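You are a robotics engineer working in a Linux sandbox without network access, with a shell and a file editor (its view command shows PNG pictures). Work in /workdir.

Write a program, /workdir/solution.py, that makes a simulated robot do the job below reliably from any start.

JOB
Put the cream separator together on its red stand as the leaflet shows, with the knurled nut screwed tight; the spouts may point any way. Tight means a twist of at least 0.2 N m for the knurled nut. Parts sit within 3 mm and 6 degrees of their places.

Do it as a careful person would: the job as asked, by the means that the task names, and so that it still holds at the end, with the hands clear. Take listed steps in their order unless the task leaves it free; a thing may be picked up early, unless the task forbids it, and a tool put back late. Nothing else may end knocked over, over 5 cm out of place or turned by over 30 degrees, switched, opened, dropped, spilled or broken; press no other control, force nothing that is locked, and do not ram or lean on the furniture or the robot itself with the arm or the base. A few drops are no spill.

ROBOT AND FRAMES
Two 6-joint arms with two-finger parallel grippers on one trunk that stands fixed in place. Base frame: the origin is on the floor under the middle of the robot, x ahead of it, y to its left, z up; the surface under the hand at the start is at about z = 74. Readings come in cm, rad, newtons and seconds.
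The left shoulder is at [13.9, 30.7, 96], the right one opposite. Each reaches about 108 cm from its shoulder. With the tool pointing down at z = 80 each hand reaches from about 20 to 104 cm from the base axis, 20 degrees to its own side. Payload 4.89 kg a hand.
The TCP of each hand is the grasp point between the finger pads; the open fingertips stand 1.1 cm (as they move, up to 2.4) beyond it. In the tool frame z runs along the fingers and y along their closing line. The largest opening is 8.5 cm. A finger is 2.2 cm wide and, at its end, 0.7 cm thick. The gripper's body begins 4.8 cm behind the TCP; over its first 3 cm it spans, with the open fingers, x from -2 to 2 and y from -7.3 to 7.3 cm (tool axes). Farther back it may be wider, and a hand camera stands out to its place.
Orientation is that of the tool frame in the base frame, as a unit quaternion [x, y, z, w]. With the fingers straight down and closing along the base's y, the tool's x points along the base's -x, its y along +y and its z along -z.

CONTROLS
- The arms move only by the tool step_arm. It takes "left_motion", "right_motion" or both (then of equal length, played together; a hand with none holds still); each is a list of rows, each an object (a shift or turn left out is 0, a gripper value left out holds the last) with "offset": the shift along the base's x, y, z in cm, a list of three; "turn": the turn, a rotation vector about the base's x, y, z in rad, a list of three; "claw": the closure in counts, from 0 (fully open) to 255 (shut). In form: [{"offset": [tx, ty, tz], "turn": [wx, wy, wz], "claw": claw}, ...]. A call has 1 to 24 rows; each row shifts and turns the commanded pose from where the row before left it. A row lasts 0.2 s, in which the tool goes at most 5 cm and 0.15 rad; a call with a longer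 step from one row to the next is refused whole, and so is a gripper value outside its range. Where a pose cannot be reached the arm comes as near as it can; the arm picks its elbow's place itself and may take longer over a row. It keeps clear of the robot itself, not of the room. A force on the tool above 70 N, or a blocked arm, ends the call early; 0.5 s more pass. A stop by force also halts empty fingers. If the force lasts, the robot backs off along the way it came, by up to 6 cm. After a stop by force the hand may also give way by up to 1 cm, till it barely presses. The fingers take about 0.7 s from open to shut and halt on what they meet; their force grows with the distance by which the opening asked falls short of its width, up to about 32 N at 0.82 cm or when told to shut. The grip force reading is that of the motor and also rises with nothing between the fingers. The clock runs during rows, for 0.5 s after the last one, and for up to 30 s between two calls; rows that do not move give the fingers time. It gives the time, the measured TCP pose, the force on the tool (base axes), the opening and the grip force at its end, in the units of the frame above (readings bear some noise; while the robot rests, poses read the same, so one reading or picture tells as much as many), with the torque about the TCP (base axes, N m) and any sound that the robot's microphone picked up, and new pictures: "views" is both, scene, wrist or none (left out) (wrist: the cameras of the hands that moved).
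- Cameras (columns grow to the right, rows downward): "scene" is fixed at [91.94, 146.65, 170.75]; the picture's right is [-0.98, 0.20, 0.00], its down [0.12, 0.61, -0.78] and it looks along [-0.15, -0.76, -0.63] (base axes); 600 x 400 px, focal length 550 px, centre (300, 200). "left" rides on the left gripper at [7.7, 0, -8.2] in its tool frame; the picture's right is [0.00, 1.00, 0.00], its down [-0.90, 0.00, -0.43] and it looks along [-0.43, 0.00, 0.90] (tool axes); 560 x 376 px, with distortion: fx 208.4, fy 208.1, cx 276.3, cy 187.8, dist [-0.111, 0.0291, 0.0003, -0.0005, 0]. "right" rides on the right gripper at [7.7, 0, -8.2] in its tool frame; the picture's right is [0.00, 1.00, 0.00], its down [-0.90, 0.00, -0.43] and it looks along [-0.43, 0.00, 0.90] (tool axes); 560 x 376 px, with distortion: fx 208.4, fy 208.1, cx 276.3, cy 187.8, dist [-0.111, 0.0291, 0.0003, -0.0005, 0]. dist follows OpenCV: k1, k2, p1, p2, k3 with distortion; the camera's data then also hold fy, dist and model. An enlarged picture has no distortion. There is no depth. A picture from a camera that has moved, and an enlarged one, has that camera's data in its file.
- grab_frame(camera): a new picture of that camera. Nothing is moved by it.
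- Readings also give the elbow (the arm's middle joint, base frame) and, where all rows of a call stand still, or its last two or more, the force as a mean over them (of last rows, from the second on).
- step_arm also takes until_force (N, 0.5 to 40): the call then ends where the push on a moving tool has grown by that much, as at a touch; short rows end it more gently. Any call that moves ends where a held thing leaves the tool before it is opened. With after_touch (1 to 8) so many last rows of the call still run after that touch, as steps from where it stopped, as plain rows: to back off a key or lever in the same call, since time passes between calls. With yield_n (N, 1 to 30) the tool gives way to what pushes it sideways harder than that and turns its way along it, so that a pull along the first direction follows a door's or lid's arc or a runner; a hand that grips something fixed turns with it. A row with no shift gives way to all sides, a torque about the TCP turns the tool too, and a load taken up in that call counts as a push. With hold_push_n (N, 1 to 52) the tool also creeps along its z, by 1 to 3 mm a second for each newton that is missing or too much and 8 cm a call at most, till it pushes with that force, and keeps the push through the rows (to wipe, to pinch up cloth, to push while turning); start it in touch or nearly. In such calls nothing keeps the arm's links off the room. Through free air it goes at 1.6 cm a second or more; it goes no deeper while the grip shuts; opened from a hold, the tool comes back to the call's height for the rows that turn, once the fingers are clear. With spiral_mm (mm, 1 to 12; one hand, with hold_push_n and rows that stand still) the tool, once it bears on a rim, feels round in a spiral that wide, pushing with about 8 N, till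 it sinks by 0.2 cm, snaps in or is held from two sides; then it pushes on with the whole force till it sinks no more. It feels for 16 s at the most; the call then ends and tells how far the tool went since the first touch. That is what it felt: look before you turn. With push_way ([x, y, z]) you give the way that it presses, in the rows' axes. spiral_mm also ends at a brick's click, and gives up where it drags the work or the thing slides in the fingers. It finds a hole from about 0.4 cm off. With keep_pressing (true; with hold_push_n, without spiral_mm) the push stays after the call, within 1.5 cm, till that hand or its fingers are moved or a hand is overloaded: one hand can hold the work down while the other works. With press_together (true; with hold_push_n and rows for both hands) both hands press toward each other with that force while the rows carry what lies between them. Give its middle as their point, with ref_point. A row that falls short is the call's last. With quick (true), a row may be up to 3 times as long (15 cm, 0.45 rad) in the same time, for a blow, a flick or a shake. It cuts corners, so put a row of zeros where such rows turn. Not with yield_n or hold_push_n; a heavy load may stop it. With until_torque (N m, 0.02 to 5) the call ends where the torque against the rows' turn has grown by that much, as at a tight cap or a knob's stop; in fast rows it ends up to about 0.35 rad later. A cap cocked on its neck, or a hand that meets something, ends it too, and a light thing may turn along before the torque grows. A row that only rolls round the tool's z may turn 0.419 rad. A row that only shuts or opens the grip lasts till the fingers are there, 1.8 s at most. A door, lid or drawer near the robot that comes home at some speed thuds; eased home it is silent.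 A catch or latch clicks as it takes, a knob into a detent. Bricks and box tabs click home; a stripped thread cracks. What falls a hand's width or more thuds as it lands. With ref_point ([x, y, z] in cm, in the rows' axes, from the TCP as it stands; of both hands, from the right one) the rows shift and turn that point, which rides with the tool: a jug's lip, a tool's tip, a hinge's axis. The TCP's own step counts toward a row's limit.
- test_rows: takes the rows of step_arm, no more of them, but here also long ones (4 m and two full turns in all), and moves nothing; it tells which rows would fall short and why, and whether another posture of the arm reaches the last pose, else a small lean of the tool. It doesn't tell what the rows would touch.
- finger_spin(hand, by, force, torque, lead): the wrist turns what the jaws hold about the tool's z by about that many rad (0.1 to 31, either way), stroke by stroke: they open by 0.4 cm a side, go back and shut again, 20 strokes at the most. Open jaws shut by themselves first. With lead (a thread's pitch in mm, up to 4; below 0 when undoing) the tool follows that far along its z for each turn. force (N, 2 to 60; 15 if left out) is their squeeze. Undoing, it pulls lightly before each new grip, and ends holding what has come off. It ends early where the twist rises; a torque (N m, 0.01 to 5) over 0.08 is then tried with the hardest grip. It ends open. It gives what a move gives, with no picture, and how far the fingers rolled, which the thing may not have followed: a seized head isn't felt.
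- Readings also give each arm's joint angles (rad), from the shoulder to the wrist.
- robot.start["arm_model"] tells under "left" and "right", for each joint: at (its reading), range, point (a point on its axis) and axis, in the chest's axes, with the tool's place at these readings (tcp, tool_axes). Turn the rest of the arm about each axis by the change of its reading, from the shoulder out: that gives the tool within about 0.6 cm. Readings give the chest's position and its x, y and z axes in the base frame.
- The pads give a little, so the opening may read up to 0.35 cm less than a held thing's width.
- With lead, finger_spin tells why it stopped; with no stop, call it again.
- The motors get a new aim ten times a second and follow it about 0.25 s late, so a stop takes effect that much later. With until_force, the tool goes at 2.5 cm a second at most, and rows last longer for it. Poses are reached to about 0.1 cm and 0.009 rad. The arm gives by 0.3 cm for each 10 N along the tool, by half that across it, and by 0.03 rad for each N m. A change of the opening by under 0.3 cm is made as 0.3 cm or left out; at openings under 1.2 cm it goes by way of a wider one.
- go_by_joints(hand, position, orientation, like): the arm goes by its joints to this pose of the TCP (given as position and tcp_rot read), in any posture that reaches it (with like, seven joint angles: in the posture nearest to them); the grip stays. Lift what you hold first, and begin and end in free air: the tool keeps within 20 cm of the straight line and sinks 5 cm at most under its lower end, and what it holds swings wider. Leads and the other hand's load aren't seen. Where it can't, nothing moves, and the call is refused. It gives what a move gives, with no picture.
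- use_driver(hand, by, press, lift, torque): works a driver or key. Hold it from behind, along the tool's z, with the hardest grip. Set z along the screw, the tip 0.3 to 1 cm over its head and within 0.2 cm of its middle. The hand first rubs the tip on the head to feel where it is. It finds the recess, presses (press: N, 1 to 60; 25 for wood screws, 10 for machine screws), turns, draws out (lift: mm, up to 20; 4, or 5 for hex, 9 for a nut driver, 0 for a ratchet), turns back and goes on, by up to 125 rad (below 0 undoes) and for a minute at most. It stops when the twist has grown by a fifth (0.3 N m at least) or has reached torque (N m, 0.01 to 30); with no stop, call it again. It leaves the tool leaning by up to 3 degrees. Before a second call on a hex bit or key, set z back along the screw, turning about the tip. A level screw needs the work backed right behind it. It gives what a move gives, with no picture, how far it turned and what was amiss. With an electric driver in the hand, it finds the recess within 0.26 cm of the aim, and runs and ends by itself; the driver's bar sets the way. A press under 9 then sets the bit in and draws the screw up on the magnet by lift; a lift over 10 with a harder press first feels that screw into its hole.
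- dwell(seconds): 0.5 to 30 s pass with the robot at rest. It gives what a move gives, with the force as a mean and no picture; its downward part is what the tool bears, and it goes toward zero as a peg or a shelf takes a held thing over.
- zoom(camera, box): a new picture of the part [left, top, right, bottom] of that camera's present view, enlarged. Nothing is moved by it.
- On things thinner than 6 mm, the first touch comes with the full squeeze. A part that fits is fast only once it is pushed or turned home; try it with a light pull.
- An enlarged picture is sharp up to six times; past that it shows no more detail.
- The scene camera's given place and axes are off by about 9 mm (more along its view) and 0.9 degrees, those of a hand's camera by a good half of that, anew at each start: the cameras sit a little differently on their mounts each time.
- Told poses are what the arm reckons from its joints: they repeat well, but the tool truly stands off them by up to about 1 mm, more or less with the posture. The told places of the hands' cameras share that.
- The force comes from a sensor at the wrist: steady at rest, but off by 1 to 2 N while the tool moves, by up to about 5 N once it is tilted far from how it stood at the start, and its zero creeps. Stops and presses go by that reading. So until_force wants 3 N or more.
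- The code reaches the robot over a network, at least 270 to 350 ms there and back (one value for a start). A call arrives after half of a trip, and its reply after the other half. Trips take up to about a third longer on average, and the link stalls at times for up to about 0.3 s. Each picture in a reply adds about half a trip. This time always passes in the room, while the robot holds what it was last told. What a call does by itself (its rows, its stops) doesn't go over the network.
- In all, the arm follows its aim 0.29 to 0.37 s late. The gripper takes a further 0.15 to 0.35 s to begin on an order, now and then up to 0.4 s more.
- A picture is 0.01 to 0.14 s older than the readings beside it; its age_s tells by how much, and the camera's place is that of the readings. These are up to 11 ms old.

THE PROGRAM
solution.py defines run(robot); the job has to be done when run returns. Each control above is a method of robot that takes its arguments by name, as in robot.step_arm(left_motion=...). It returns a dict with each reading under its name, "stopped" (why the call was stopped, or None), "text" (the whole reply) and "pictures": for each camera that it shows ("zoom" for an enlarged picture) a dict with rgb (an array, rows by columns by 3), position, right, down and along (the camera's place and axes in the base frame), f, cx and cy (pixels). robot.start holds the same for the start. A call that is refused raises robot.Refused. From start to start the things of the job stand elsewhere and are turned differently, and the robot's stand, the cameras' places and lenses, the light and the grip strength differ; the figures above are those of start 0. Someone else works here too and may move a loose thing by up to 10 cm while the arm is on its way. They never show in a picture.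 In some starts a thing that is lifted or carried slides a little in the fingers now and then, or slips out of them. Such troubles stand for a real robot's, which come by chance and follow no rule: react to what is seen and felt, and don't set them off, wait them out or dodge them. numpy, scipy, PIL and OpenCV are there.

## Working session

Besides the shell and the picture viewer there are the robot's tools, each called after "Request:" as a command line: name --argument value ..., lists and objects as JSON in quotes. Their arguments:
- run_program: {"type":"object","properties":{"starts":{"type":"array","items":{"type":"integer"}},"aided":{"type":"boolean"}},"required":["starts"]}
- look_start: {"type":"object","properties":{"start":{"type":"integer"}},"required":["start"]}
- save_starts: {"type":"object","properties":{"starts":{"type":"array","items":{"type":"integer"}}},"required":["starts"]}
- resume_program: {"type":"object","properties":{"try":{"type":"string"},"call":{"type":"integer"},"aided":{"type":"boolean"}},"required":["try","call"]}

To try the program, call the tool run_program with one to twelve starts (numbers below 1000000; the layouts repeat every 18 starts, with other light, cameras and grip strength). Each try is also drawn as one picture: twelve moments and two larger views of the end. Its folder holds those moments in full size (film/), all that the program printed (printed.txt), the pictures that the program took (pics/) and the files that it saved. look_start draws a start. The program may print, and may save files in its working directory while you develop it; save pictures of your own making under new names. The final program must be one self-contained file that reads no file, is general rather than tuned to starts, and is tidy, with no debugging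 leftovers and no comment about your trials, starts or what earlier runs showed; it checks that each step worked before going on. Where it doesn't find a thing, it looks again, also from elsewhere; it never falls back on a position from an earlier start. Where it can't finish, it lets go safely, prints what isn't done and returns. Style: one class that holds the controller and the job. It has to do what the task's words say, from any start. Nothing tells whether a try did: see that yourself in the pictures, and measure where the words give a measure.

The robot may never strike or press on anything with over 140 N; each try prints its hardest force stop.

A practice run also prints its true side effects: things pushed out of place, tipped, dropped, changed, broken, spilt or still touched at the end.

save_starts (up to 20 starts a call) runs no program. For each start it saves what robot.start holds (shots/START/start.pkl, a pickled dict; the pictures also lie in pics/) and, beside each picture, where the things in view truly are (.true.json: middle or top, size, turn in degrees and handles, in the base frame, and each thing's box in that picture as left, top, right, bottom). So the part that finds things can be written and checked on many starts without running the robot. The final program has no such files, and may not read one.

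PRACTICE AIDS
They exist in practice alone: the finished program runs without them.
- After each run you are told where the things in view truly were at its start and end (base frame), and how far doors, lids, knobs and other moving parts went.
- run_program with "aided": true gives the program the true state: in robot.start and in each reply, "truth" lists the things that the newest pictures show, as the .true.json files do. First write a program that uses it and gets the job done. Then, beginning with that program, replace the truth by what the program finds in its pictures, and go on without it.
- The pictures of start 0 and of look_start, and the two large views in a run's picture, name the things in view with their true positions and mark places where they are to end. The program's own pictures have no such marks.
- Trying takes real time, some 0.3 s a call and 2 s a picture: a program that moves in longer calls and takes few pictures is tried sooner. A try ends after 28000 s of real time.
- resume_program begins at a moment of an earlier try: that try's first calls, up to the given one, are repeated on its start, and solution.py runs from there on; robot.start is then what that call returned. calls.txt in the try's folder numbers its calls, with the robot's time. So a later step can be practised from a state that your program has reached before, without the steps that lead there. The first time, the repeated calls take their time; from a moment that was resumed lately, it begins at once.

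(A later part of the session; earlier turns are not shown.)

Request:
run_program --starts '[0,2,6,8,3,5,4,14,9,10,11,7]' --aided true

```text
start 0: the program ran to its end; ended at 970 s after 508 calls; force stops 0; side effects: none; picture: runs/022_start0/film.png
truly, at the start (base frame, cm): bowl bottom middle [57.4, 40.1, 78.6], turned -145.0 degrees; rubber ring middle [61.5, 5.4, 76.1], turned -134.0 degrees; skimming disc middle [42.2, 26.6, 77.5], turned -135.0 degrees; skimming disc middle [36.2, 20.6, 77.5], turned -135.0 degrees; skimming disc middle [30.2, 14.5, 77.5], turned -135.0 degrees; skimming disc middle [48.2, 20.7, 77.5], turned -135.0 degrees; skimming disc middle [42.2, 14.6, 77.5], turned -135.0 degrees; necked disc middle [36.3, 8.6, 78.2], turned -135.0 degrees; bowl hood middle [62.9, 21.2, 77.6], turned -120.0 degrees; skim milk spout middle [108.9, 44.1, 77.5], turned -140.0 degrees; cream spout middle [85.5, 40.4, 75.6], turned 42.0 degrees; float chamber middle [77.0, 56.8, 76.3], turned -142.0 degrees; float middle [66.0, 44.8, 75.4], turned -146.0 degrees; milk tank middle [90.5, 67.5, 77.9], turned -135.0 degrees; tap plug middle [49.9, 0.2, 79.5], turned -109.0 degrees; knurled nut middle [59.0, -7.2, 74.6], turned -169.0 degrees
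truly, at the end (base frame, cm): bowl bottom middle [69.7, 32.9, 87.1], turned -145.0 degrees; rubber ring middle [69.7, 32.9, 83.0], turned -20.0 degrees; skimming disc middle [69.6, 32.9, 85.4], turned -170.0 degrees; skimming disc middle [69.6, 33.0, 86.4], turned -111.0 degrees; skimming disc middle [44.3, 16.4, 76.7], turned -91.0 degrees; skimming disc middle [69.7, 32.9, 85.0], turned -142.0 degrees; skimming disc middle [69.6, 32.9, 85.9], turned -144.0 degrees; necked disc middle [69.7, 32.9, 87.7], turned -157.0 degrees; bowl hood middle [62.9, 21.2, 77.6], turned -120.0 degrees; skim milk spout middle [108.9, 44.1, 77.5], turned -140.0 degrees; cream spout middle [85.5, 40.4, 75.6], turned 42.0 degrees; float chamber middle [77.0, 56.8, 76.3], turned -142.0 degrees; float middle [66.0, 44.8, 75.4], turned -146.0 degrees; milk tank middle [90.5, 67.5, 77.9], turned -135.0 degrees; tap plug middle [49.9, 0.2, 79.5], turned -109.0 degrees; knurled nut middle [59.0, -7.2, 74.6], turned -169.0 degrees
Trying again: the rubber ring slipped from the fingers
Trying again: the skimming disc slipped from the fingers
Trying again: the skimming disc slipped from the fingers
Trying again: the skimming disc slipped from the fingers
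Trying again: the skimming disc slipped from the fingers
Trying again: the skimming disc slipped from the fingers
Trying again: the skimming disc is out of reach
Trying again: the skimming disc is out of reach
Trying again: the skimming disc is out of reach
Trying again: the skimming disc is out of reach
Trying again: the skimming disc is out of reach
Trying again: the skimming disc is not where it was
Trying again: the skimming disc is out of reach
Trying again: the necked disc slipped from the fingers
The separator is put together.

start 2: the program ran to its end; ended at 1268 s after 662 calls; force stops 0; side effects: none; picture: runs/022_start2/film.png
truly, at the start (base frame, cm): bowl bottom middle [52.1, 33.4, 78.6], turned -113.0 degrees; rubber ring middle [62.0, 1.5, 76.1], turned -138.0 degrees; skimming disc middle [40.8, 23.2, 77.5], turned -138.0 degrees; skimming disc middle [34.5, 17.5, 77.5], turned -138.0 degrees; skimming disc middle [28.1, 11.9, 77.5], turned -138.0 degrees; skimming disc middle [46.5, 16.8, 77.5], turned -138.0 degrees; skimming disc middle [40.1, 11.2, 77.5], turned -138.0 degrees; necked disc middle [33.8, 5.5, 78.2], turned -138.0 degrees; bowl hood middle [59.4, 25.1, 77.6], turned -136.0 degrees; skim milk spout middle [110.3, 41.8, 77.5], turned -116.0 degrees; cream spout middle [88.1, 42.0, 75.6], turned 45.0 degrees; float chamber middle [77.0, 54.1, 76.3], turned -142.0 degrees; float middle [67.2, 46.2, 75.4], turned -131.0 degrees; milk tank middle [91.2, 67.5, 77.9], turned -136.0 degrees; tap plug middle [48.8, 5.0, 79.5], turned -166.0 degrees; knurled nut middle [54.7, -11.9, 74.6], turned -166.0 degrees
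truly, at the end (base frame, cm): 
ipped from the fingers
Trying again: the skimming disc slipped from the fingers
Trying again: the skimming disc slipped from the fingers
Trying again: the skimming disc is not where it was
Trying again: the skimming disc is out of reach
Trying again: the skimming disc is out of reach
Trying again: the skimming disc is out of reach
Trying again: the skimming disc is out of reach
Trying again: the skimming disc is out of reach
Trying again: the skimming disc is out of reach
Trying again: the skimming disc slipped from the fingers
Trying again: the skimming disc slipped from the fingers
Trying again: the necked disc slipped from the fingers
Trying again: the necked disc is out of reach
Trying again: the necked disc is out of reach
Trying again: the necked disc is out of reach
Trying again: the necked disc is out of reach
Trying again: the necked disc is out of reach
Trying again: the necked disc is out of reach
Trying again: the necked disc is out of reach
The separator is put together.

start 6: the program ran to its end; ended at 1015 s after 514 calls; force stops 0; side effects: none; picture: runs/022_start6/film.png
truly, at the start (base frame, cm): bowl bottom middle [51.1, 33.6, 78.6], turned -164.0 degrees; rubber ring middle [66.1, 2.9, 76.1], turned -109.0 degrees; skimming disc middle [42.3, 21.5, 77.5], turned -135.0 degrees; skimming disc middle [36.3, 15.5, 77.5], turned -135.0 degrees; skimming disc middle [30.3, 9.4, 77.5], turned -135.0 degrees; skimming disc middle [48.3, 15.5, 77.5], turned -135.0 degrees; skimming disc middle [42.3, 9.5, 77.5], turned -135.0 degrees; necked disc middle [36.4, 3.4, 78.2], turned -135.0 degrees; bowl hood middle [60.5, 20.3, 77.6], turned -132.0 degrees; skim milk spout middle [108.4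, 52.0, 77.5], turned -135.0 degrees; cream spout middle [83.1, 42.2, 75.6], turned 50.0 degrees; float chamber middle [76.4, 57.3, 76.3], turned -147.0 degrees; float middle [63.8, 42.3, 75.4], turned -149.0 degrees; milk tank middle [93.7, 65.4, 77.9], turned -139.0 degrees; tap plug middle [52.8, 0.3, 79.5], turned -148.0 degrees; knurled nut middle [44.9, -9.7, 74.6], turned -99.0 degrees
truly, at the end (base frame, cm): bowl bottom middle [69.6, 32.9, 87.1], turned -164.0 degrees; rubber ring middle [69.6, 33.0, 83.0], turned -97.0 degrees; skimming disc middle [69.7, 32.9, 86.9], turned -125.0 degrees; necked disc middle [39.9, 7.0, 77.0], turned 80.0 degrees; bowl hood middle [60.5, 20.3, 77.6], turned -132.0 degrees; skim milk spout middle [108.4, 52.0, 77.5], turned -135.0 degrees; cream spout middle [83.1, 42.2, 75.6], turned 50.0 degrees; float chamber middle [76.4, 57.3, 76.3], turned -147.0 degrees; float middle [63.8, 42.3, 75.4], turned -149.0 degrees; milk tank middle [93.7, 65.4, 77.9], turned -139.0 degrees; tap plug middle [52.8, 0.3, 79.5], turned -148.0 degrees; knurled nut middle [44.9, -9.7, 74.6], turned -99.0 degrees

Trying again: the fingers met something over the rubber ring
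Trying again: the fingers met something over the rubber ring
Trying again: the fingers met something over the rubber ring
Trying again: the fingers met something over the rubber ring
Trying again: the fingers met something over the rubber ring
Trying again: the skimming disc slipped from the fingers
Trying again: the skimming disc slipped from the fingers
Trying again: the skimming disc slipped from the fingers
Trying again: the skimming disc slipped from the fingers
Trying again: the skimming disc slipped from the fingers
Trying again: the necked disc slipped from the fingers
Trying again: the necked disc is out of reach
Trying again: the necked disc is out of reach
Trying again: the necked disc is out of reach
Trying again: the necked disc is out of reach
Trying again: the necked disc is out of reach
Trying again: the necked disc is out of reach
Trying again: the necked disc is out of reach
The separator is put together.

start 8: the program ran to its end; ended at 843 s after 468 calls; force stops 0; side effects: none; picture: runs/022_start8/film.png
truly, at the start (base frame, cm): bowl bottom middle [50.4, 30.8, 78.6], turned -118.0 degrees; rubber ring middle [59.0, 5.6, 76.1], turned -122.0 degrees; skimming disc middle [44.0, 21.2, 77.5], turned -135.0 degrees; skimming disc middle [37.9, 15.3, 77.5], turned -135.0 degrees; skimming disc middle [31.8, 9.3, 77.5], turned -135.0 degrees; skimming disc middle [49.9, 15.2, 77.5], turned -135.0 degrees; skimming disc middle [43.9, 9.2, 77.5], turned -135.0 degrees; necked disc middle [37.8, 3.3, 78.2], turned -135.0 degrees; bowl hood middle [61.7, 22.2, 77.6], turned -124.0 degrees; skim milk spout middle [111.0, 48.1, 77.5], turned -135.0 degrees; cream spout middle [87.6, 45.2, 75.6], turned 45.0 degrees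; float chamber middle [75.1, 52.9, 76.3], turned -126.0 degrees; float middle [65.8, 41.9, 75.4], turned -118.0 degrees; milk tank middle [93.3, 65.1, 77.9], turned -138.0 degrees; tap plug middle [49.8, 0.4, 79.5], turned -121.0 degrees; knurled nut middle [61.6, -13.6, 74.6], turned -99.0 degrees
truly, at the end (base frame, cm): bowl bottom middle [69.7, 32.9, 87.1], turned -116.0 degrees; rubber ring middle [69.7, 33.0, 83.0], turned -132.0 degrees; skimming disc middle [44.8, 21.0, 77.9], turned -123.0 degrees; skimming disc middle [69.7, 32.9, 85.4], turned -108.0 degrees; skimming disc middle [69.7, 32.9, 85.9], turned -129.0 degrees; skimming disc middle [51.2, 29.7, 75.0], turned 115.0 degrees; skimming disc middle [69.7, 32.9, 85.0], turned -129.0 degrees; necked disc middle [69.6, 32.9, 87.2], turned -162.0 degrees; bowl hood middle [61.7, 22.2, 77.6], turned -124.0 degrees; skim milk spout middle [111.0, 48.1, 77.5], turned -135.0 degrees; cream spout middle [87.6, 45.2, 75.6], turned 45.0 degrees; float chamber middle [75.1, 52.9, 76.3], turned -126.0 degrees; float middle [65.8, 41.9, 75.4], turned -118.0 degrees; milk tank middle [93.3, 65.1, 77.9], turned -138.0 degrees; tap plug middle [49.8, 0.4, 79.5], turned -121.0 degrees; knurled nut middle [61.6, -13.6, 74.6], turned -99.0 degrees
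 the fingers
Trying again: the skimming disc is out of reach
Trying again: the skimming disc is out of reach
Trying again: the skimming disc is out of reach
Trying again: the skimming disc is out of reach
Trying again: the skimming disc is out of reach
Trying again: the skimming disc is out of reach
Trying again: the skimming disc is out of reach
Trying again: the skimming disc slipped from the fingers
Trying again: the skimming disc is out of reach
Trying again: the skimming disc is out of reach
Trying again: the skimming disc is out of reach
Trying again: the skimming disc is out of reach
Trying again: the skimming disc is out of reach
Trying again: the skimming disc is out of reach
Trying again: the skimming disc is out of reach
Trying again: the skimming disc slipped from the fingers
Trying again: the skimming disc slipped from the fingers
Trying again: the skimming disc slipped from the fingers
Trying again: the necked disc slipped from the fingers
The separator is put together.

start 3: the program ran to its end; ended at 751 s after 385 calls; force stops 0; side effects: none; picture: runs/022_start3/film.png
truly, at the start (base frame, cm): bowl bottom middle [60.6, -14.4, 78.6], turned -174.0 degrees; rubber ring middle [46.9, -34.3, 76.1], turned 175.0 degrees; skimming disc middle [48.5, -14.4, 77.5], turned 174.0 degrees; skimming disc middle [40.1, -13.5, 77.5], turned 174.0 degrees; skimming disc middle [31.6, -12.7, 77.5], turned 174.0 degrees; skimming disc middle [47.7, -22.8, 77.5], turned 174.0 degrees; skimming disc middle [39.3, -22.0, 77.5], turned 174.0 degrees; necked disc middle [30.8, -21.2, 78.2], turned 174.0 degrees; bowl hood middle [59.8, -34.0, 77.6], turned -157.0 degrees; skim milk spout middle [109.6, -50.7, 77.5], turned 176.0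 degrees; cream spout middle [91.8, -32.7, 75.6], turned 7.0 degrees; float chamber middle [93.4, -14.8, 76.3], turned -174.0 degrees; float middle [77.4, -16.2, 75.4], turned -147.0 degrees; milk tank middle [111.6, -21.3, 77.9], turned 176.0 degrees; tap plug middle [33.9, -40.8, 79.5], turned -158.0 degrees; knurled nut middle [39.8, -51.5, 74.6], turned 150.0 degrees
truly, at the end (base frame, cm): 
 the fingers
Trying again: the skimming disc slipped from the fingers
Trying again: the skimming disc is out of reach
Trying again: the skimming disc is out of reach
Trying again: the skimming disc is out of reach
Trying again: the skimming disc is out of reach
Trying again: the skimming disc is out of reach
Trying again: the skimming disc is out of reach
Trying again: the skimming disc is out of reach
Trying again: the skimming disc slipped from the fingers
Trying again: the skimming disc is out of reach
Trying again: the skimming disc is out of reach
Trying again: the skimming disc is out of reach
Trying again: the skimming disc is out of reach
Trying again: the skimming disc is out of reach
Trying again: the skimming disc is out of reach
Trying again: the skimming disc is out of reach
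Trying again: the skimming disc slipped from the fingers
Trying again: the skimming disc slipped from the fingers
Trying again: the necked disc slipped from the fingers
The separator is put together.

start 5: the program ran to its end; ended at 941 s after 506 calls; force stops 0; side effects: none; picture: runs/022_start5/film.png
truly, at the start (base frame, cm): bowl bottom middle [52.8, 32.1, 78.6], turned -108.0 degrees; rubber ring middle [60.4, 2.0, 76.1], turned -130.0 degrees; skimming disc middle [41.7, 21.2, 77.5], turned -131.0 degrees; skimming disc middle [36.1, 14.8, 77.5], turned -131.0 degrees; skimming disc middle [30.6, 8.3, 77.5], turned -131.0 degrees; skimming disc middle [48.1, 15.7, 77.5], turned -131.0 degrees; skimming disc middle [42.6, 9.2, 77.5], turned -131.0 degrees; necked disc middle [37.0, 2.8, 78.2], turned -131.0 degrees; bowl hood middle [64.0, 22.3, 77.6], turned -141.0 degrees; skim milk spout middle [106.4, 53.1, 77.5], turned -136.0 degrees; cream spout middle [84.7, 40.0, 75.6], turned 49.0 degrees; float chamber middle [77.2, 55.5, 76.3], turned -139.0 degrees; float middle [57.5, 42.8, 75.4], turned -118.0 degrees; milk tank middle [92.3, 66.1, 77.9], turned -133.0 degrees; tap plug middle [50.3, -3.6, 79.5], turned -104.0 degrees; knurled nut middle [61.5, -14.5, 74.6], turned -141.0 degrees
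truly, at the end (base frame, cm): bowl bottom middle [69.6, 32.8, 87.1], turned -93.0 degrees; rubber ring middle [69.7, 32.9, 83.0], turned 71.0 degrees; skimming disc middle [50.0, 25.6, 75.0], turned -93.0 degrees; skimming disc middle [69.6, 32.8, 85.4], turned -168.0 degrees; skimming disc middle [69.7, 32.8, 85.9], turned -125.0 degrees; skimming disc middle [69.6, 32.9, 85.0], turned -121.0 degrees; skimming disc middle [43.8, 9.6, 77.9], turned -120.0 degrees; necked disc middle [69.6, 32.8, 87.2], turned -132.0 degrees; bowl hood middle [64.0, 22.3, 77.6], turned -141.0 degrees; skim milk spout middle [106.4, 53.1, 77.5], turned -136.0 degrees; cream spout middle [84.7, 40.0, 75.6], turned 49.0 degrees; float chamber middle [77.2, 55.5, 76.3], turned -139.0 degrees; float middle [57.5, 42.8, 75.4], turned -118.0 degrees; milk tank middle [92.3, 66.1, 77.9], turned -133.0 degrees; tap plug middle [50.3, -3.6, 79.5], turned -104.0 degrees; knurled nut middle [61.5, -14.5, 74.6], turned -141.0 degrees
f reach
Trying again: the skimming disc is out of reach
Trying again: the skimming disc is out of reach
Trying again: the skimming disc is out of reach
Trying again: the skimming disc is out of reach
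Trying again: the skimming disc slipped from the fingers
Trying again: the skimming disc is not where it was
Trying again: the skimming disc is out of reach
Trying again: the skimming disc is out of reach
Trying again: the skimming disc is out of reach
Trying again: the skimming disc is out of reach
Trying again: the skimming disc is out of reach
Trying again: the skimming disc is out of reach
Trying again: the skimming disc slipped from the fingers
Trying again: the skimming disc slipped from the fingers
Trying again: the necked disc slipped from the fingers
Trying again: the necked disc is not where it was
Trying again: the necked disc is not where it was
Trying again: the necked disc is not where it was
Trying again: the necked disc is nowhere to be seen
The separator is put together.

start 4: the program ran to its end; ended at 518 s after 248 calls; force stops 0; side effects: none; picture: runs/022_start4/film.png
truly, at the start (base frame, cm): bowl bottom middle [60.5, -15.5, 78.6], turned -156.0 degrees; rubber ring middle [44.8, -39.7, 76.1], turned -177.0 degrees; skimming disc middle [46.6, -15.5, 77.5], turned 176.0 degrees; skimming disc middle [38.1, -14.9, 77.5], turned 176.0 degrees; skimming disc middle [29.6, -14.4, 77.5], turned 176.0 degrees; skimming disc middle [46.1, -23.9, 77.5], turned 176.0 degrees; skimming disc middle [37.6, -23.4, 77.5], turned 176.0 degrees; necked disc middle [29.1, -22.9, 78.2], turned 176.0 degrees; bowl hood middle [59.3, -30.7, 77.6], turned -178.0 degrees; skim milk spout middle [108.0, -50.8, 77.5], turned -162.0 degrees; cream spout middle [90.5, -29.3, 75.6], turned 4.0 degrees; float chamber middle [91.9, -13.5, 76.3], turned 170.0 degrees; float middle [76.7, -16.0, 75.4], turned 169.0 degrees; milk tank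 middle [112.1, -27.1, 77.9], turned 179.0 degrees; tap plug middle [34.8, -33.0, 79.5], turned -155.0 degrees; knurled nut middle [42.8, -58.6, 74.6], turned -176.0 degrees
truly, at the end (base frame, cm): bowl bottom middle [72.5, -26.0, 87.1], turned -170.0 degrees; rubber ring middle [72.6, -26.0, 83.0], turned -140.0 degrees; skimming disc middle [72.5, -26.0, 85.4], turned 149.0 degrees; skimming disc middle [72.5, -26.0, 86.4], turned -137.0 degrees; skimming disc middle [72.5, -26.0, 86.9], turned 176.0 degrees; skimming disc middle [72.5, -26.0, 85.0], turned 169.0 degrees; skimming disc middle [72.5, -26.0, 85.9], turned -165.0 degrees; necked disc middle [72.6, -26.0, 88.1], turned 157.0 degrees; bowl hood middle [59.3, -30.7, 77.6], turned -178.0 degrees; skim milk spout middle [108.0, -50.8, 77.5], turned -162.0 degrees; cream spout middle [90.5, -29.3, 75.6], turned 4.0 degrees; float chamber middle [91.9, -13.5, 76.3], turned 170.0 degrees; float middle [76.7, -16.0, 75.4], turned 169.0 degrees; milk tank middle [112.1, -27.1, 77.9], turned 179.0 degrees; tap plug middle [34.8, -33.0, 79.5], turned -155.0 degrees; knurled nut middle [42.8, -58.6, 74.6], turned -176.0 degrees
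Trying again: the rubber ring slipped from the fingers
Trying again: the skimming disc slipped from the fingers
Trying again: the skimming disc slipped from the fingers
Trying again: the skimming disc slipped from the fingers
Trying again: the skimming disc slipped from the fingers
Trying again: the skimming disc slipped from the fingers
Trying again: the necked disc slipped from the fingers
The separator is put together.

start 14: the program ran to its end; ended at 912 s after 518 calls; force stops 0; side effects: none; picture: runs/022_start14/film.png
truly, at the start (base frame, cm): bowl bottom middle [57.6, 36.3, 78.6], turned -111.0 degrees; rubber ring middle [58.4, 6.0, 76.1], turned -131.0 degrees; skimming disc middle [42.1, 22.5, 77.5], turned -131.0 degrees; skimming disc middle [36.5, 16.0, 77.5], turned -131.0 degrees; skimming disc middle [31.0, 9.6, 77.5], turned -131.0 degrees; skimming disc middle [48.5, 16.9, 77.5], turned -131.0 degrees; skimming disc middle [42.9, 10.5, 77.5], turned -131.0 degrees; necked disc middle [37.4, 4.0, 78.2], turned -131.0 degrees; bowl hood middle [61.8, 20.3, 77.6], turned -151.0 degrees; skim milk spout middle [110.1, 42.4, 77.5], turned -153.0 degrees; cream spout middle [85.3, 42.8, 75.6], turned 43.0 degrees; float chamber middle [77.4, 55.9, 76.3], turned -124.0 degrees; float middle [66.3, 45.2, 75.4], turned -114.0 degrees; milk tank middle [93.2, 66.1, 77.9], turned -133.0 degrees; tap plug middle [59.2, -7.2, 79.5], turned -140.0 degrees; knurled nut middle [43.2, -7.6, 74.6], turned -124.0 degrees
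truly, at the end (base frame, cm): 

Trying again: the skimming disc is out of reach
Trying again: the skimming disc is not where it was
Trying again: the skimming disc is out of reach
Trying again: the skimming disc is out of reach
Trying again: the skimming disc is out of reach
Trying again: the skimming disc is out of reach
Trying again: the skimming disc is out of reach
Trying again: the skimming disc slipped from the fingers
Trying again: the skimming disc slipped from the fingers
Trying again: the skimming disc slipped from the fingers
Trying again: the skimming disc slipped from the fingers
Trying again: the skimming disc is not where it was
Trying again: the skimming disc is out of reach
Trying again: the skimming disc is out of reach
Trying again: the skimming disc is out of reach
Trying again: the skimming disc is not where it was
Trying again: the skimming disc is out of reach
Trying again: the skimming disc is out of reach
Trying again: the necked disc slipped from the fingers
The separator is put together.

start 9: the program ran to its end; ended at 265 s after 162 calls; force stops 0; side effects: none; picture: runs/022_start9/film.png
truly, at the start (base frame, cm): bowl bottom middle [53.8, 35.5, 78.6], turned -150.0 degrees; rubber ring middle [56.3, 5.5, 76.1], turned -132.0 degrees; skimming disc middle [41.3, 23.8, 77.5], turned -124.0 degrees; skimming disc middle [36.5, 16.8, 77.5], turned -124.0 degrees; skimming disc middle [31.7, 9.8, 77.5], turned -124.0 degrees; skimming disc middle [48.3, 19.0, 77.5], turned -124.0 degrees; skimming disc middle [43.5, 12.0, 77.5], turned -124.0 degrees; necked disc middle [38.7, 5.0, 78.2], turned -124.0 degrees; bowl hood middle [64.4, 21.4, 77.6], turned -156.0 degrees; skim milk spout middle [110.2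, 41.7, 77.5], turned -104.0 degrees; cream spout middle [85.1, 46.6, 75.6], turned 46.0 degrees; float chamber middle [72.2, 54.1, 76.3], turned -132.0 degrees; float middle [62.8, 42.4, 75.4], turned -111.0 degrees; milk tank middle [91.4, 67.2, 77.9], turned -131.0 degrees; tap plug middle [49.0, -3.2, 79.5], turned -155.0 degrees; knurled nut middle [52.7, -15.1, 74.6], turned -169.0 degrees
truly, at the end (base frame, cm): bowl bottom middle [53.8, 35.5, 78.6], turned -150.0 degrees; rubber ring middle [56.3, 5.5, 76.1], turned -132.0 degrees; skimming disc middle [41.3, 23.8, 77.5], turned -124.0 degrees; skimming disc middle [36.5, 16.8, 77.5], turned -124.0 degrees; skimming disc middle [31.7, 9.8, 77.5], turned -124.0 degrees; skimming disc middle [48.3, 19.0, 77.5], turned -124.0 degrees; skimming disc middle [43.5, 12.0, 77.5], turned -124.0 degrees; necked disc middle [38.7, 5.0, 78.2], turned -124.0 degrees; bowl hood middle [64.4, 21.4, 77.6], turned -156.0 degrees; skim milk spout middle [69.2, 29.6, 85.7], turned -103.0 degrees; cream spout middle [72.5, 32.1, 90.2], turned -4.0 degrees; float chamber middle [72.2, 54.1, 76.3], turned -132.0 degrees; float middle [62.8, 42.4, 75.4], turned -111.0 degrees; milk tank middle [91.4, 67.2, 77.9], turned -131.0 degrees; tap plug middle [49.0, -3.2, 79.5], turned -155.0 degrees; knurled nut middle [52.7, -15.1, 74.6], turned -169.0 degrees
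Trying again: the cream spout slipped from the fingers
Trying again: the cream spout is not clearly seen
Trying again: the cream spout is nowhere to be seen

start 10: the program ran to its end; ended at 145 s after 64 calls; force stops 0; side effects: none; picture: runs/022_start10/film.png
truly, at the start (base frame, cm): bowl bottom middle [54.1, 32.6, 78.6], turned -137.0 degrees; rubber ring middle [61.2, 8.1, 76.1], turned -141.0 degrees; skimming disc middle [42.7, 23.2, 77.5], turned -131.0 degrees; skimming disc middle [37.2, 16.8, 77.5], turned -131.0 degrees; skimming disc middle [31.7, 10.4, 77.5], turned -131.0 degrees; skimming disc middle [49.2, 17.7, 77.5], turned -131.0 degrees; skimming disc middle [43.6, 11.3, 77.5], turned -131.0 degrees; necked disc middle [38.1, 4.8, 78.2], turned -131.0 degrees; bowl hood middle [60.3, 22.3, 77.6], turned -133.0 degrees; skim milk spout middle [110.7, 47.2, 77.5], turned -123.0 degrees; cream spout middle [85.1, 43.6, 75.6], turned 50.0 degrees; float chamber middle [74.3, 53.2, 76.3], turned -132.0 degrees; float middle [64.0, 43.7, 75.4], turned -126.0 degrees; milk tank middle [97.6, 61.0, 77.9], turned -130.0 degrees; tap plug middle [53.2, -1.5, 79.5], turned -171.0 degrees; knurled nut middle [63.9, -6.3, 74.6], turned -109.0 degrees
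truly, at the end (base frame, cm): bowl bottom middle [54.1, 32.6, 78.6], turned -137.0 degrees; rubber ring middle [61.2, 8.1, 76.1], turned -141.0 degrees; skimming disc middle [42.7, 23.2, 77.5], turned -131.0 degrees; skimming disc middle [37.2, 16.8, 77.5], turned -131.0 degrees; skimming disc middle [31.7, 10.4, 77.5], turned -131.0 degrees; skimming disc middle [49.2, 17.7, 77.5], turned -131.0 degrees; skimming disc middle [43.6, 11.3, 77.5], turned -131.0 degrees; necked disc middle [38.1, 4.8, 78.2], turned -131.0 degrees; bowl hood middle [60.3, 22.3, 77.6], turned -133.0 degrees; skim milk spout middle [116.2, 40.2, 77.5], turned -122.0 degrees; cream spout middle [85.1, 43.6, 75.6], turned 50.0 degrees; float chamber middle [74.3, 53.2, 76.3], turned -132.0 degrees; float middle [64.0, 43.7, 75.4], turned -126.0 degrees; milk tank middle [97.6, 61.0, 77.9], turned -130.0 degrees; tap plug middle [53.4, -1.2, 79.5], turned -171.0 degrees; knurled nut middle [63.9, -6.3, 74.6], turned -109.0 degrees
Trying again: the skim milk spout is not where it was
Trying again: the tap plug slipped from the fingers

start 11: the program ran to its end; ended at 315 s after 151 calls; force stops 0; side effects: none; picture: runs/022_start11/film.png
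truly, at the start (base frame, cm): bowl bottom middle [53.8, 33.5, 78.6], turned -121.0 degrees; rubber ring middle [61.0, 3.6, 76.1], turned -156.0 degrees; skimming disc middle [45.1, 23.1, 77.5], turned -132.0 degrees; skimming disc middle [39.4, 16.8, 77.5], turned -132.0 degrees; skimming disc middle [33.7, 10.4, 77.5], turned -132.0 degrees; skimming disc middle [51.4, 17.4, 77.5], turned -132.0 degrees; skimming disc middle [45.7, 11.1, 77.5], turned -132.0 degrees; necked disc middle [40.0, 4.7, 78.2], turned -132.0 degrees; bowl hood middle [62.5, 22.5, 77.6], turned -111.0 degrees; skim milk spout middle [107.1, 44.5, 77.5], turned -139.0 degrees; cream spout middle [87.6, 45.2, 75.6], turned 45.0 degrees; float chamber middle [73.9, 53.9, 76.3], turned -123.0 degrees; float middle [63.8, 43.6, 75.4], turned -116.0 degrees; milk tank middle [93.3, 64.4, 77.9], turned -135.0 degrees; tap plug middle [50.8, -5.8, 79.5], turned -173.0 degrees; knurled nut middle [42.6, -9.0, 74.6], turned -139.0 degrees
truly, at the end (base frame, cm): bowl bottom middle [53.8, 33.5, 78.6], turned -121.0 degrees; rubber ring middle [61.0, 3.6, 76.1], turned -156.0 degrees; skimming disc middle [45.1, 23.1, 77.5], turned -132.0 degrees; skimming disc middle [39.4, 16.8, 77.5], turned -132.0 degrees; skimming disc middle [33.7, 10.4, 77.5], turned -132.0 degrees; skimming disc middle [51.4, 17.4, 77.5], turned -132.0 degrees; skimming disc middle [45.7, 11.1, 77.5], turned -132.0 degrees; necked disc middle [40.0, 4.7, 78.2], turned -132.0 degrees; bowl hood middle [62.5, 22.5, 77.6], turned -111.0 degrees; skim milk spout middle [68.0, 30.5, 85.6], turned -123.0 degrees; cream spout middle [71.3, 34.7, 90.1], turned 45.0 degrees; float chamber middle [69.6, 32.9, 93.4], turned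 -104.0 degrees; milk tank middle [69.6, 32.8, 99.0], turned -139.0 degrees; tap plug middle [69.6, 32.8, 101.1], turned 171.0 degrees; knurled nut middle [42.6, -9.0, 74.6], turned -139.0 degrees
Trying again: the float chamber is not where it was
Trying again: the milk tank slipped from the fingers
Trying again: the tap plug slipped from the fingers
The separator is put together.

start 7: the program ran to its end; ended at 478 s after 260 calls; force stops 0; side effects: none; picture: runs/022_start7/film.png
truly, at the start (base frame, cm): bowl bottom middle [58.6, -11.2, 78.6], turned -172.0 degrees; rubber ring middle [45.9, -36.6, 76.1], turned -178.0 degrees; skimming disc middle [43.5, -13.1, 77.5], turned -180.0 degrees; skimming disc middle [35.0, -13.1, 77.5], turned -180.0 degrees; skimming disc middle [26.5, -13.1, 77.5], turned -180.0 degrees; skimming disc middle [43.6, -21.6, 77.5], turned -180.0 degrees; skimming disc middle [35.1, -21.6, 77.5], turned -180.0 degrees; necked disc middle [26.6, -21.6, 78.2], turned -180.0 degrees; bowl hood middle [56.7, -24.5, 77.6], turned -151.0 degrees; skim milk spout middle [108.5, -51.9, 77.5], turned -159.0 degrees; cream spout middle [93.0, -32.2, 75.6], turned -6.0 degrees; float chamber middle [92.1, -14.0, 76.3], turned -169.0 degrees; float middle [78.6, -9.8, 75.4], turned -179.0 degrees; milk tank middle [111.4, -21.5, 77.9], turned -177.0 degrees; tap plug middle [31.8, -31.2, 79.5], turned 159.0 degrees; knurled nut middle [35.8, -49.7, 74.6], turned -144.0 degrees
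truly, at the end (base frame, cm): bowl bottom middle [58.6, -11.2, 78.6], turned -172.0 degrees; rubber ring middle [45.9, -36.6, 76.1], turned -178.0 degrees; skimming disc middle [43.5, -13.1, 77.5], turned -180.0 degrees; skimming disc middle [35.0, -13.1, 77.5], turned -180.0 degrees; skimming disc middle [26.5, -13.1, 77.5], turned -180.0 degrees; skimming disc middle [43.6, -21.6, 77.5], turned -180.0 degrees; skimming disc middle [35.1, -21.6, 77.5], turned -180.0 degrees; necked disc middle [26.6, -21.6, 78.2], turned -180.0 degrees; bowl hood middle [56.7, -24.5, 77.6], turned -151.0 degrees; skim milk spout middle [108.5, -51.9, 77.5], turned -159.0 degrees; cream spout middle [93.0, -32.2, 75.6], turned -6.0 degrees; float chamber middle [92.1, -14.0, 76.3], turned -169.0 degrees; float middle [78.6, -9.8, 75.4], turned -179.0 degrees; milk tank middle [111.4, -21.5, 77.9], turned -177.0 degrees; tap plug middle [37.2, -33.8, 74.8], turned 122.0 degrees; knurled nut middle [35.8, -49.7, 74.6], turned -144.0 degrees
Trying again: the tap plug slipped from the fingers
Trying again: the tap plug is not where it was
Trying again: the tap plug is out of reach
Trying again: the tap plug is out of reach
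Trying again: the tap plug is out of reach
Trying again: the tap plug is out of reach
Trying again: the tap plug is out of reach
Trying again: the tap plug is out of reach
```

```bash
cd /workdir; cat > dl.py <<'E'
import sys,re
run=sys.argv[1]
for n in sys.argv[2:]:
    L=open(f'runs/{run}_start{n}/log.txt').read().split('\n'); print('==',n); blocks=[]; 
    for l in L:
        if ' ADD ' in l: blocks.append([])
        if blocks: blocks[-1].append(l)
    for b in blocks:
        P=[l for l in b if 'PRINT Try' in l]
        if not P: continue
        gave=any('GIVEUP' in l for l in b); i=b.index(P[0])
        t=[l for l in b[i:] if 'TRUE' in l and ('fit' in l or 'FALLEN' in l)]
        f=[l for l in b[i:] if 'FALLEN' in l]
        print('GAVEUP' if gave else 'ok    ',b[0][:4],b[0].split('ADD ')[1][:9],len(P),'|',t[0][t[0].index('TRUE')+5:] if t else '', '|', re.sub(r'.*\] low','low',f[0].split('TRUE')[0]) if f else '')
E
python3 dl.py 022 0 2 6 8 3 5 4 14 9 10 11 7
```

```text
== 0
ok      36  rubber ri 1 | [62.   5.2] [76.0, 76.3] tilt 0 yaw -138.0 | 
ok      63  skimming  1 | [48.1 20.7] [76.4, 78.5] tilt 0 yaw -130.0 | 
ok      88  skimming  1 | [42.1 26.6] [76.4, 78.5] tilt 0 yaw -142.0 | 
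ok     113  skimming  1 | [42.4 14.6] [76.3, 78.7] tilt 3 yaw -127.0 | 
ok     138  skimming  1 | [36.3 20.7] [76.4, 78.5] tilt 1 yaw -142.0 | 
GAVEUP 163  skimming  8 | [44.3 16.4] [73.3, 80.1] tilt 135 yaw -91.0 | low 74.31 tilt 153 q 0.56 like 0.52 
GAVEUP 390  necked di 1 | [36.2  8.7] [76.4, 80.0] tilt 0 yaw -147.0 | 
== 2
ok      37  rubber ri 2 | [62.2  0.5] [76.0, 76.3] tilt 0 yaw -140.0 | low 74.17 tilt 150 q 0.89 like 0.58 
ok      91  skimming  1 | [46.4 16.9] [76.4, 78.5] tilt 0 yaw -139.0 | 
ok     116  skimming  1 | [40.7 23.1] [76.4, 78.5] tilt 0 yaw -136.0 | 
GAVEUP 141  skimming  8 | [40.1 11.3] [81.6, 83.9] tilt 2 yaw -138.0 | low 74.03 tilt 178 q 0.90 like 0.58 
ok     371  skimming  1 | [34.5 17.5] [76.4, 78.5] tilt 0 yaw -138.0 | 
ok     396  skimming  1 | [28.1 11.9] [76.4, 78.5] tilt 0 yaw -138.0 | 
GAVEUP 420  necked di 8 | [33.8  5.5] [76.4, 80.0] tilt 0 yaw -138.0 | low 75.02 tilt 116 q 0.73 like 0.71 
== 6
ok      37  rubber ri 7 | [67.6  0. ] [73.7, 76.8] tilt 17 yaw -114.0 | 
ok      98  skimming  1 | [49.  16.4] [74.8, 80.9] tilt 42 yaw -109.0 | low 75.06 tilt 42 q 0.73 like 0.67 
ok     143  skimming  1 | [42.2 21.6] [76.4, 78.5] tilt 0 yaw -129.0 | 
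ok     167  skimming  1 | [42.4  9.4] [76.4, 78.5] tilt 0 yaw -132.0 | 
ok     192  skimming  1 | [36.3 15.5] [76.4, 78.5] tilt 0 yaw -141.0 | 
ok     217  skimming  1 | [35.2 11.6] [74.6, 80.3] tilt 29 yaw -158.0 | low 75.06 tilt 30 q 0.75 like 0.75 
GAVEUP 272  necked di 8 | [39.9  7. ] [72.9, 81.2] tilt 119 yaw 80.0 | low 74.93 tilt 117 q 0.67 like 0.62 
== 8
ok      27  bowl bott 1 | [50.4 30.5] [74.0, 83.3] tilt 0 yaw -116.0 | 
ok      49  rubber ri 1 | [59.3  8.1] [74.6, 76.5] tilt 10 yaw -134.0 | 
GAVEUP  77  skimming  8 | [51.2 29.7] [74.0, 76.0] tilt 180 yaw 115.0 | low 74.04 tilt 178 q 0.84 like 0.55 
GAVEUP 187  skimming  8 | [51.2 29.7] [74.0, 76.0] tilt 180 yaw 115.0 | low 74.28 tilt 177 q 0.81 like 0.53 
ok     288  skimming  1 | [44.   9.1] [76.4, 78.5] tilt 0 yaw -123.0 | 
ok     313  skimming  1 | [37.8 15.3] [76.4, 78.5] tilt 0 yaw -142.0 | 
ok     338  skimming  1 | [32.   9.3] [76.3, 78.7] tilt 3 yaw -126.0 | 
ok     363  necked di 1 | [37.8  3.2] [76.4, 80.0] tilt 0 yaw -147.0 | 
== 3
ok      37  rubber ri 1 | [ 47.2 -34. ] [76.0, 76.3] tilt 0 yaw 180.0 | 
ok      63  skimming  1 | [ 47.8 -23. ] [76.4, 78.5] tilt 0 yaw 168.0 | 
GAVEUP  88  skimming  8 | [ 56.3 -18.1] [74.0, 76.0] tilt 180 yaw -33.0 | low 73.54 tilt 32 q 0.57 like 0.50 
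GAVEUP 145  skimming  8 | [ 56.3 -18.1] [74.0, 76.0] tilt 180 yaw -33.0 | low 74.04 tilt 178 q 0.79 like 0.51 
ok     215  skimming  1 | [ 40.1 -13.5] [76.4, 78.5] tilt 0 yaw 174.0 | 
ok     240  skimming  1 | [ 31.6 -12.7] [76.4, 78.5] tilt 0 yaw 174.0 | 
GAVEUP 265  necked di 1 | [ 30.8 -21.2] [76.4, 80.0] tilt 0 yaw 174.0 | 
== 5
ok      37  rubber ri 1 | [64.   9.1] [73.9, 75.2] tilt 173 yaw 59.0 | 
ok      65  skimming  1 | [48.  15.7] [76.4, 78.5] tilt 0 yaw -121.0 | 
GAVEUP  90  skimming  8 | [50.  25.6] [74.0, 76.0] tilt 180 yaw -93.0 | low 74.09 tilt 153 q 0.81 like 0.53 
GAVEUP 197  skimming  8 | [50.  25.6] [74.0, 76.0] tilt 180 yaw -93.0 | low 74.26 tilt 177 q 0.81 like 0.53 
ok     291  skimming  1 | [36.1 14.8] [76.4, 78.5] tilt 0 yaw -135.0 | 
ok     315  skimming  1 | [30.5  8.3] [76.4, 78.5] tilt 0 yaw -129.0 | 
GAVEUP 340  necked di 5 | [36.9  3.1] [75.3, 82.0] tilt 32 yaw -139.0 | low 75.41 tilt 32 q 0.85 like 0.78 
== 4
ok      36  rubber ri 1 | [ 44.3 -38.8] [76.0, 76.3] tilt 0 yaw -171.0 | 
ok      62  skimming  1 | [ 46. -24.] [76.4, 78.5] tilt 0 yaw 166.0 | 
ok      87  skimming  1 | [ 48.1 -15.8] [74.5, 81.3] tilt 42 yaw -155.0 | low 75.00 tilt 42 q 0.83 like 0.80 
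ok     142  skimming  1 | [ 37.7 -23.5] [76.4, 78.5] tilt 0 yaw -179.0 | 
ok     167  skimming  1 | [ 47.1 -14.9] [74.8, 81.1] tilt 46 yaw -142.0 | low 75.05 tilt 66 q 0.56 like 0.52 
ok     197  skimming  1 | [ 29.5 -14.3] [76.4, 78.5] tilt 0 yaw 176.0 | 
ok     222  necked di 1 | [ 29.2 -22.8] [76.4, 80.0] tilt 0 yaw 163.0 | 
== 14
ok      37  rubber ri 1 | [58.   6.3] [76.0, 76.3] tilt 0 yaw -130.0 | 
GAVEUP  63  skimming  8 | [42.1 22.5] [76.4, 78.5] tilt 0 yaw -131.0 | low 74.99 tilt 149 q 0.82 like 0.53 
ok     209  skimming  1 | [42.1 22.5] [76.4, 78.5] tilt 0 yaw -131.0 | 
ok     234  skimming  1 | [42.9 10.5] [76.4, 78.5] tilt 0 yaw -131.0 | 
ok     259  skimming  1 | [36.5 16. ] [76.4, 78.5] tilt 0 yaw -131.0 | 
GAVEUP 284  skimming  8 | [42.1 22.5] [76.4, 78.5] tilt 0 yaw -131.0 | low 74.67 tilt 151 q 0.85 like 0.55 
GAVEUP 400  necked di 1 | [37.4  4. ] [76.4, 80.0] tilt 0 yaw -131.0 | 
== 9
GAVEUP  40  cream spo 3 | [83.73 48.07] [74.0, 77.3] tilt 0 yaw -4.0 | low 73.99 tilt 86 q 0.18 like 0.12 
== 10
GAVEUP  27  skim milk 2 | [117.78  42.72] [74.0, 81.1] tilt 0 yaw -122.0 | 
== 11
ok      57  float cha 1 | [81.6 53.9] [74.0, 78.7] tilt 0 yaw -120.0 | 
ok      90  milk tank 1 | [87.4 60.6] [74.0, 81.9] tilt 0 yaw -139.0 | 
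ok     113  tap plug 1 | [51.1 -5.8] [74.8, 84.4] tilt 3 yaw 171.0 | 
== 7
GAVEUP  24  skim milk 8 | [111.28 -50.83] [74.0, 81.1] tilt 0 yaw -159.0 | low 73.66 tilt 91 q 0.23 like 0.18 
```

```bash
cd /workdir; for f in runs/01[0-3]_start*/log.txt runs/02[12]_start*/log.txt; do grep -n -B3 "slipped" $f | grep -v "^--" | awk -v f=$f '/DROP/{d=1} {b[NR%4]=$0} /slipped/{if(!d){print f; print "   " b[(NR+2)%4]; print "   " b[(NR+3)%4]; print "   " $0}; d=0}' | sed 's/ F .* gap/ gap/' | cut -c1-130; done; sed -n '/ADD cream/,/GIVEUP/p' runs/022_start9/log.txt | cut -c1-170 | head -50
```

```text
runs/010_start8/log.txt
   18- 43    86    play l 1 {} [110.83  45.34  82.25] gap 0.64 
   19- 45    90    play l 19 {} [95.99 45.   97.99] gap 0.0 | STOP stopped in row 7 (left hand): the held thing left the tool; the
   20: 45    90 PRINT Trying again: the skim milk spout slipped from the fingers
runs/013_start20/log.txt
   116-160   340    play l 1 [ 54.63 -11.95  76.64] gap 2.92 
   117-162   343    play l 25 [ 54.59 -11.92  92.7 ] gap 0.0 | STOP row 5 (left hand): the held thing left the t
   118:162   343 PRINT Trying again: the knurled nut slipped from the fingers
runs/013_start25/log.txt
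   163-229   594    play r 1 [102.34 -44.17  82.28] gap 0.6 
   164-230   596    play r 2 [102.35 -44.16  85.34] gap 0.0 | STOP row 2 (right hand): the held thing left the 
   165:230   596 PRINT Trying again: the skim milk spout slipped from the fingers
runs/013_start27/log.txt
   117-159   349    play l 25 [ 50.85 -11.18 100.96] gap 0.0 | STOP row 8 (left hand): the held thing left the t
   118-159   349    text heard: thud
   119:159   349 PRINT Trying again: the knurled nut slipped from the fingers
runs/013_start32/log.txt
   191-264   616    play l 1 [66.26 45.26 77.83] gap 1.36 
   192-266   620    play l 23 [68.01 50.29 92.7 ] gap 0.0 | STOP row 5 (left hand): the held thing left the t
   193:266   620 PRINT Trying again: the float slipped from the fingers
runs/013_start34/log.txt
   37- 57   122    play l 1 [47.49 19.29 77.95] gap 5.68 
   38- 58   123    play l 4 [47.48 19.27 83.13] gap 4.56 | STOP row 4 (left hand): the held thing left the t
   39: 59   127 PRINT Trying again: the skimming disc slipped from the fingers
runs/021_start41/log.txt
   19- 35    75    play l 21 [100.39  49.08 103.86] gap 0.0 | STOP row 7 (left hand): the held thing left the t
   20- 35    75    text heard: thud
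   21: 35    75 PRINT Trying again: the skim milk spout slipped from the fingers
runs/022_start11/log.txt
   68- 97   210    play l 21 [ 80.68  54.16 101.05] gap 0.0 | STOP row 6 (left hand): the held thing left the t
   69- 97   210    text heard: thud
   70: 97   210 PRINT Trying again: the milk tank slipped from the fingers
runs/022_start8/log.txt
   17- 32    70    play l 1 [50.39 30.83 82.6 ] gap 1.6 
   18- 33    72    play l 2 [50.37 30.8  85.71] gap 0.61 | STOP row 2 (left hand): the held thing left the t
   19: 33    72 PRINT Trying again: the bowl bottom slipped from the fingers
runs/022_start9/log.txt
   30- 49   106    play l 1 [83.12 50.24 78.2 ] gap 0.77 
   31- 51   110    play l 14 [79.64 47.22 99.8 ] gap 0.0 | STOP row 8 (left hand): the held thing left the t
   32: 51   110 PRINT Trying again: the cream spout slipped from the fingers
 40    89 ADD cream spout
 44    96    fit cream spout q0.89 [83.21 44.84 73.99] d [-0.01  0.01 -0.01] tilt [ 0. -0.] TRUE [83.38 44.82] [74.0, 77.3] tilt 0 yaw 46.0
 44    96    heading cream spout 48  yaw 46.0
 44    96   grip cream spout [82.94 50.13 78.17  0.05  0.   -0.  ]
 46   100    fit cream spout q0.90 [83.39 44.88 73.94] d [ 0.18  0.04 -0.05] tilt [ 0. -0.] TRUE [83.38 44.82] [74.0, 77.3] tilt 0 yaw 46.0
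 48   104    play l 4 force=8 [83.11 50.23 78.19] F -0.4 0.1 -0.1 T -0.02 -0.05 0.03 gap 2.19 
 49   106    play l 1 [83.12 50.24 78.2 ] F -0.3 0.3 0.0 T 0.02 0.02 0.0 gap 0.77 
 51   110    play l 14 [79.64 47.22 99.8 ] F -0.2 0.6 -0.1 T -0.08 -0.02 0.02 gap 0.0 | STOP row 8 (left hand): the held thing left the t
 51   110 PRINT Trying again: the cream spout slipped from the fingers
 54   112    heading cream spout 0  yaw -4.0
 54   112 recognise cream sp 83.6,48.1 MISSING []
 57   115    fit cream spout q0.89 [83.56 48.02 74.  ] d [-0.01 -0.03 -0.01] tilt [ 0. -0.] TRUE [83.73 48.07] [74.0, 77.3] tilt 0 yaw -4.0
 57   115    heading cream spout 0  yaw -4.0
 57   115   grip cream spout [86.21 43.43 78.17  0.52 -0.   -0.  ]
 59   118    fit cream spout q0.90 [83.71 48.1  73.95] d [ 0.15  0.07 -0.05] tilt [ 0. -0.] TRUE [83.73 48.07] [74.0, 77.3] tilt 0 yaw -4.0
 61   123    play l 4 force=8 [86.36 43.49 78.13] F -0.5 0.7 0.6 T -0.11 -0.07 0.04 gap 2.19 
 62   125    play l 1 [86.36 43.49 78.13] F -0.6 0.8 0.5 T -0.17 -0.08 0.02 gap 0.59 
 66   134    fit cream spout q0.83 [69.58 33.17 91.82] d [-0.04  0.1   0.21] tilt [2.2 1.1] TRUE [69.63 32.97] [91.5, 95.4] tilt 2 yaw -4.0
 68   140    play l 12 force=5 [72.2  28.44 92.74] F 0.3 0.6 -0.4 T -0.11 0.05 0.01 gap 0.59 
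 68   140   lowered False foot over table 14.53 seat 14.50
 70   142    fit cream spout q0.86 [70.02 32.47 88.55] d [ 0.4  -0.53  0.05] tilt [2.5 1.5] TRUE [70.03 32.27] [87.9, 92.4] tilt 4 yaw -4.0
 72   145    fit cream spout q0.91 [69.97 32.37 88.64] d [ 0.35 -0.62  0.13] tilt [0.9 0.4] TRUE [70.03 32.27] [87.9, 92.4] tilt 4 yaw -4.0
 72   145   inspect cream spout False miss [ 0.35 -0.62  0.13]
 75   147    fit cream spout q0.89 [69.89 32.28 88.63] d [-0.08 -0.09 -0.01] tilt [0.9 0.4] TRUE [70.03 32.27] [87.9, 92.4] tilt 4 yaw -4.0
 75   147    fit cream spout q0.84 [69.88 32.43 88.57] d [-0.09  0.06 -0.07] tilt [5.3 0.7] TRUE [70.03 32.27] [87.9, 92.4] tilt 4 yaw -4.0
 75   147    heading cream spout 0  yaw -4.0
 75   147    heading cream spout 0  yaw -4.0
 75   147   grip cream spout [69.91 37.52 92.89  0.    0.02  0.01]
 77   151    fit cream spout q0.75 [70.09 32.36 88.6 ] d [ 0.2   0.08 -0.02] tilt [0.9 0.4] TRUE [70.03 32.27] [87.9, 92.4] tilt 4 yaw -4.0
 77   151    fit cream spout q0.90 [70.07 32.39 88.52] d [ 0.18  0.11 -0.11] tilt [2.9 2. ] TRUE [70.03 32.27] [87.9, 92.4] tilt 4 yaw -4.0
 77   151    heading cream spout 108  yaw -4.0
 80   153    fit cream spout q0.86 [69.85 32.37 88.51] d [-0.21 -0.03 -0.  ] tilt [2.9 2. ] TRUE [70.03 32.27] [87.9, 92.4] tilt 4 yaw -4.0
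 80   153    fit cream spout q0.86 [69.92 32.47 88.5 ] d [-0.15  0.08 -0.02] tilt [ 5.7 -0.1] TRUE [70.03 32.27] [87.9, 92.4] tilt 4 yaw -4.0
 80   153    heading cream spout 0  yaw -4.0
 80   153    heading cream spout 0  yaw -4.0
 80   153   grip cream spout [70.97 37.36 92.92 -0.18  0.04  0.04]
 82   157    fit cream spout q0.91 [70.05 32.38 88.52] d [0.19 0.01 0.  ] tilt [2.9 2. ] TRUE [70.03 32.27] [87.9, 92.4] tilt 4 yaw -4.0
 82   157    fit cream spout q0.91 [70.04 32.37 88.52] d [0.18 0.01 0.01] tilt [2.9 2.4] TRUE [70.03 32.27] [87.9, 92.4] tilt 4 yaw -4.0
 82   157    heading cream spout 102  yaw -4.0
 85   159    fit cream spout q0.87 [69.83 32.33 88.51] d [-0.21 -0.05 -0.01] tilt [2.9 2. ] TRUE [70.03 32.27] [87.9, 92.4] tilt 4 yaw -4.0
 85   159    fit cream spout q0.87 [69.92 32.45 88.44] d [-0.13  0.07 -0.08] tilt [ 6.  -0.4] TRUE [70.03 32.27] [87.9, 92.4] tilt 4 yaw -4.0
 85   159    heading cream spout 0  yaw -4.0
 85   159    heading cream spout 0  yaw -4.0
 85   159   grip cream spout [70.95 37.32 92.91 -0.18  0.04  0.04]
 87   163    fit cream spout q0.91 [70.04 32.4  88.51] d [ 0.2   0.07 -0.  ] tilt [2.9 2. ] TRUE [70.03 32.27] [87.9, 92.4] tilt 4 yaw -4.0
 87   163    fit cream spout q0.91 [70.04 32.4  88.51] d [ 0.2   0.07 -0.  ] tilt [3. 2.] TRUE [70.03 32.27] [87.9, 92.4] tilt 4 yaw -4.0
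 87   163    heading cream spout 102  yaw -4.0
 87   163 PRINT Trying again: the cream spout is not clearly seen
 90   165 recognise  MISSING ['cream spout']
 93   168 recognise  MISSING ['cream spout']
```

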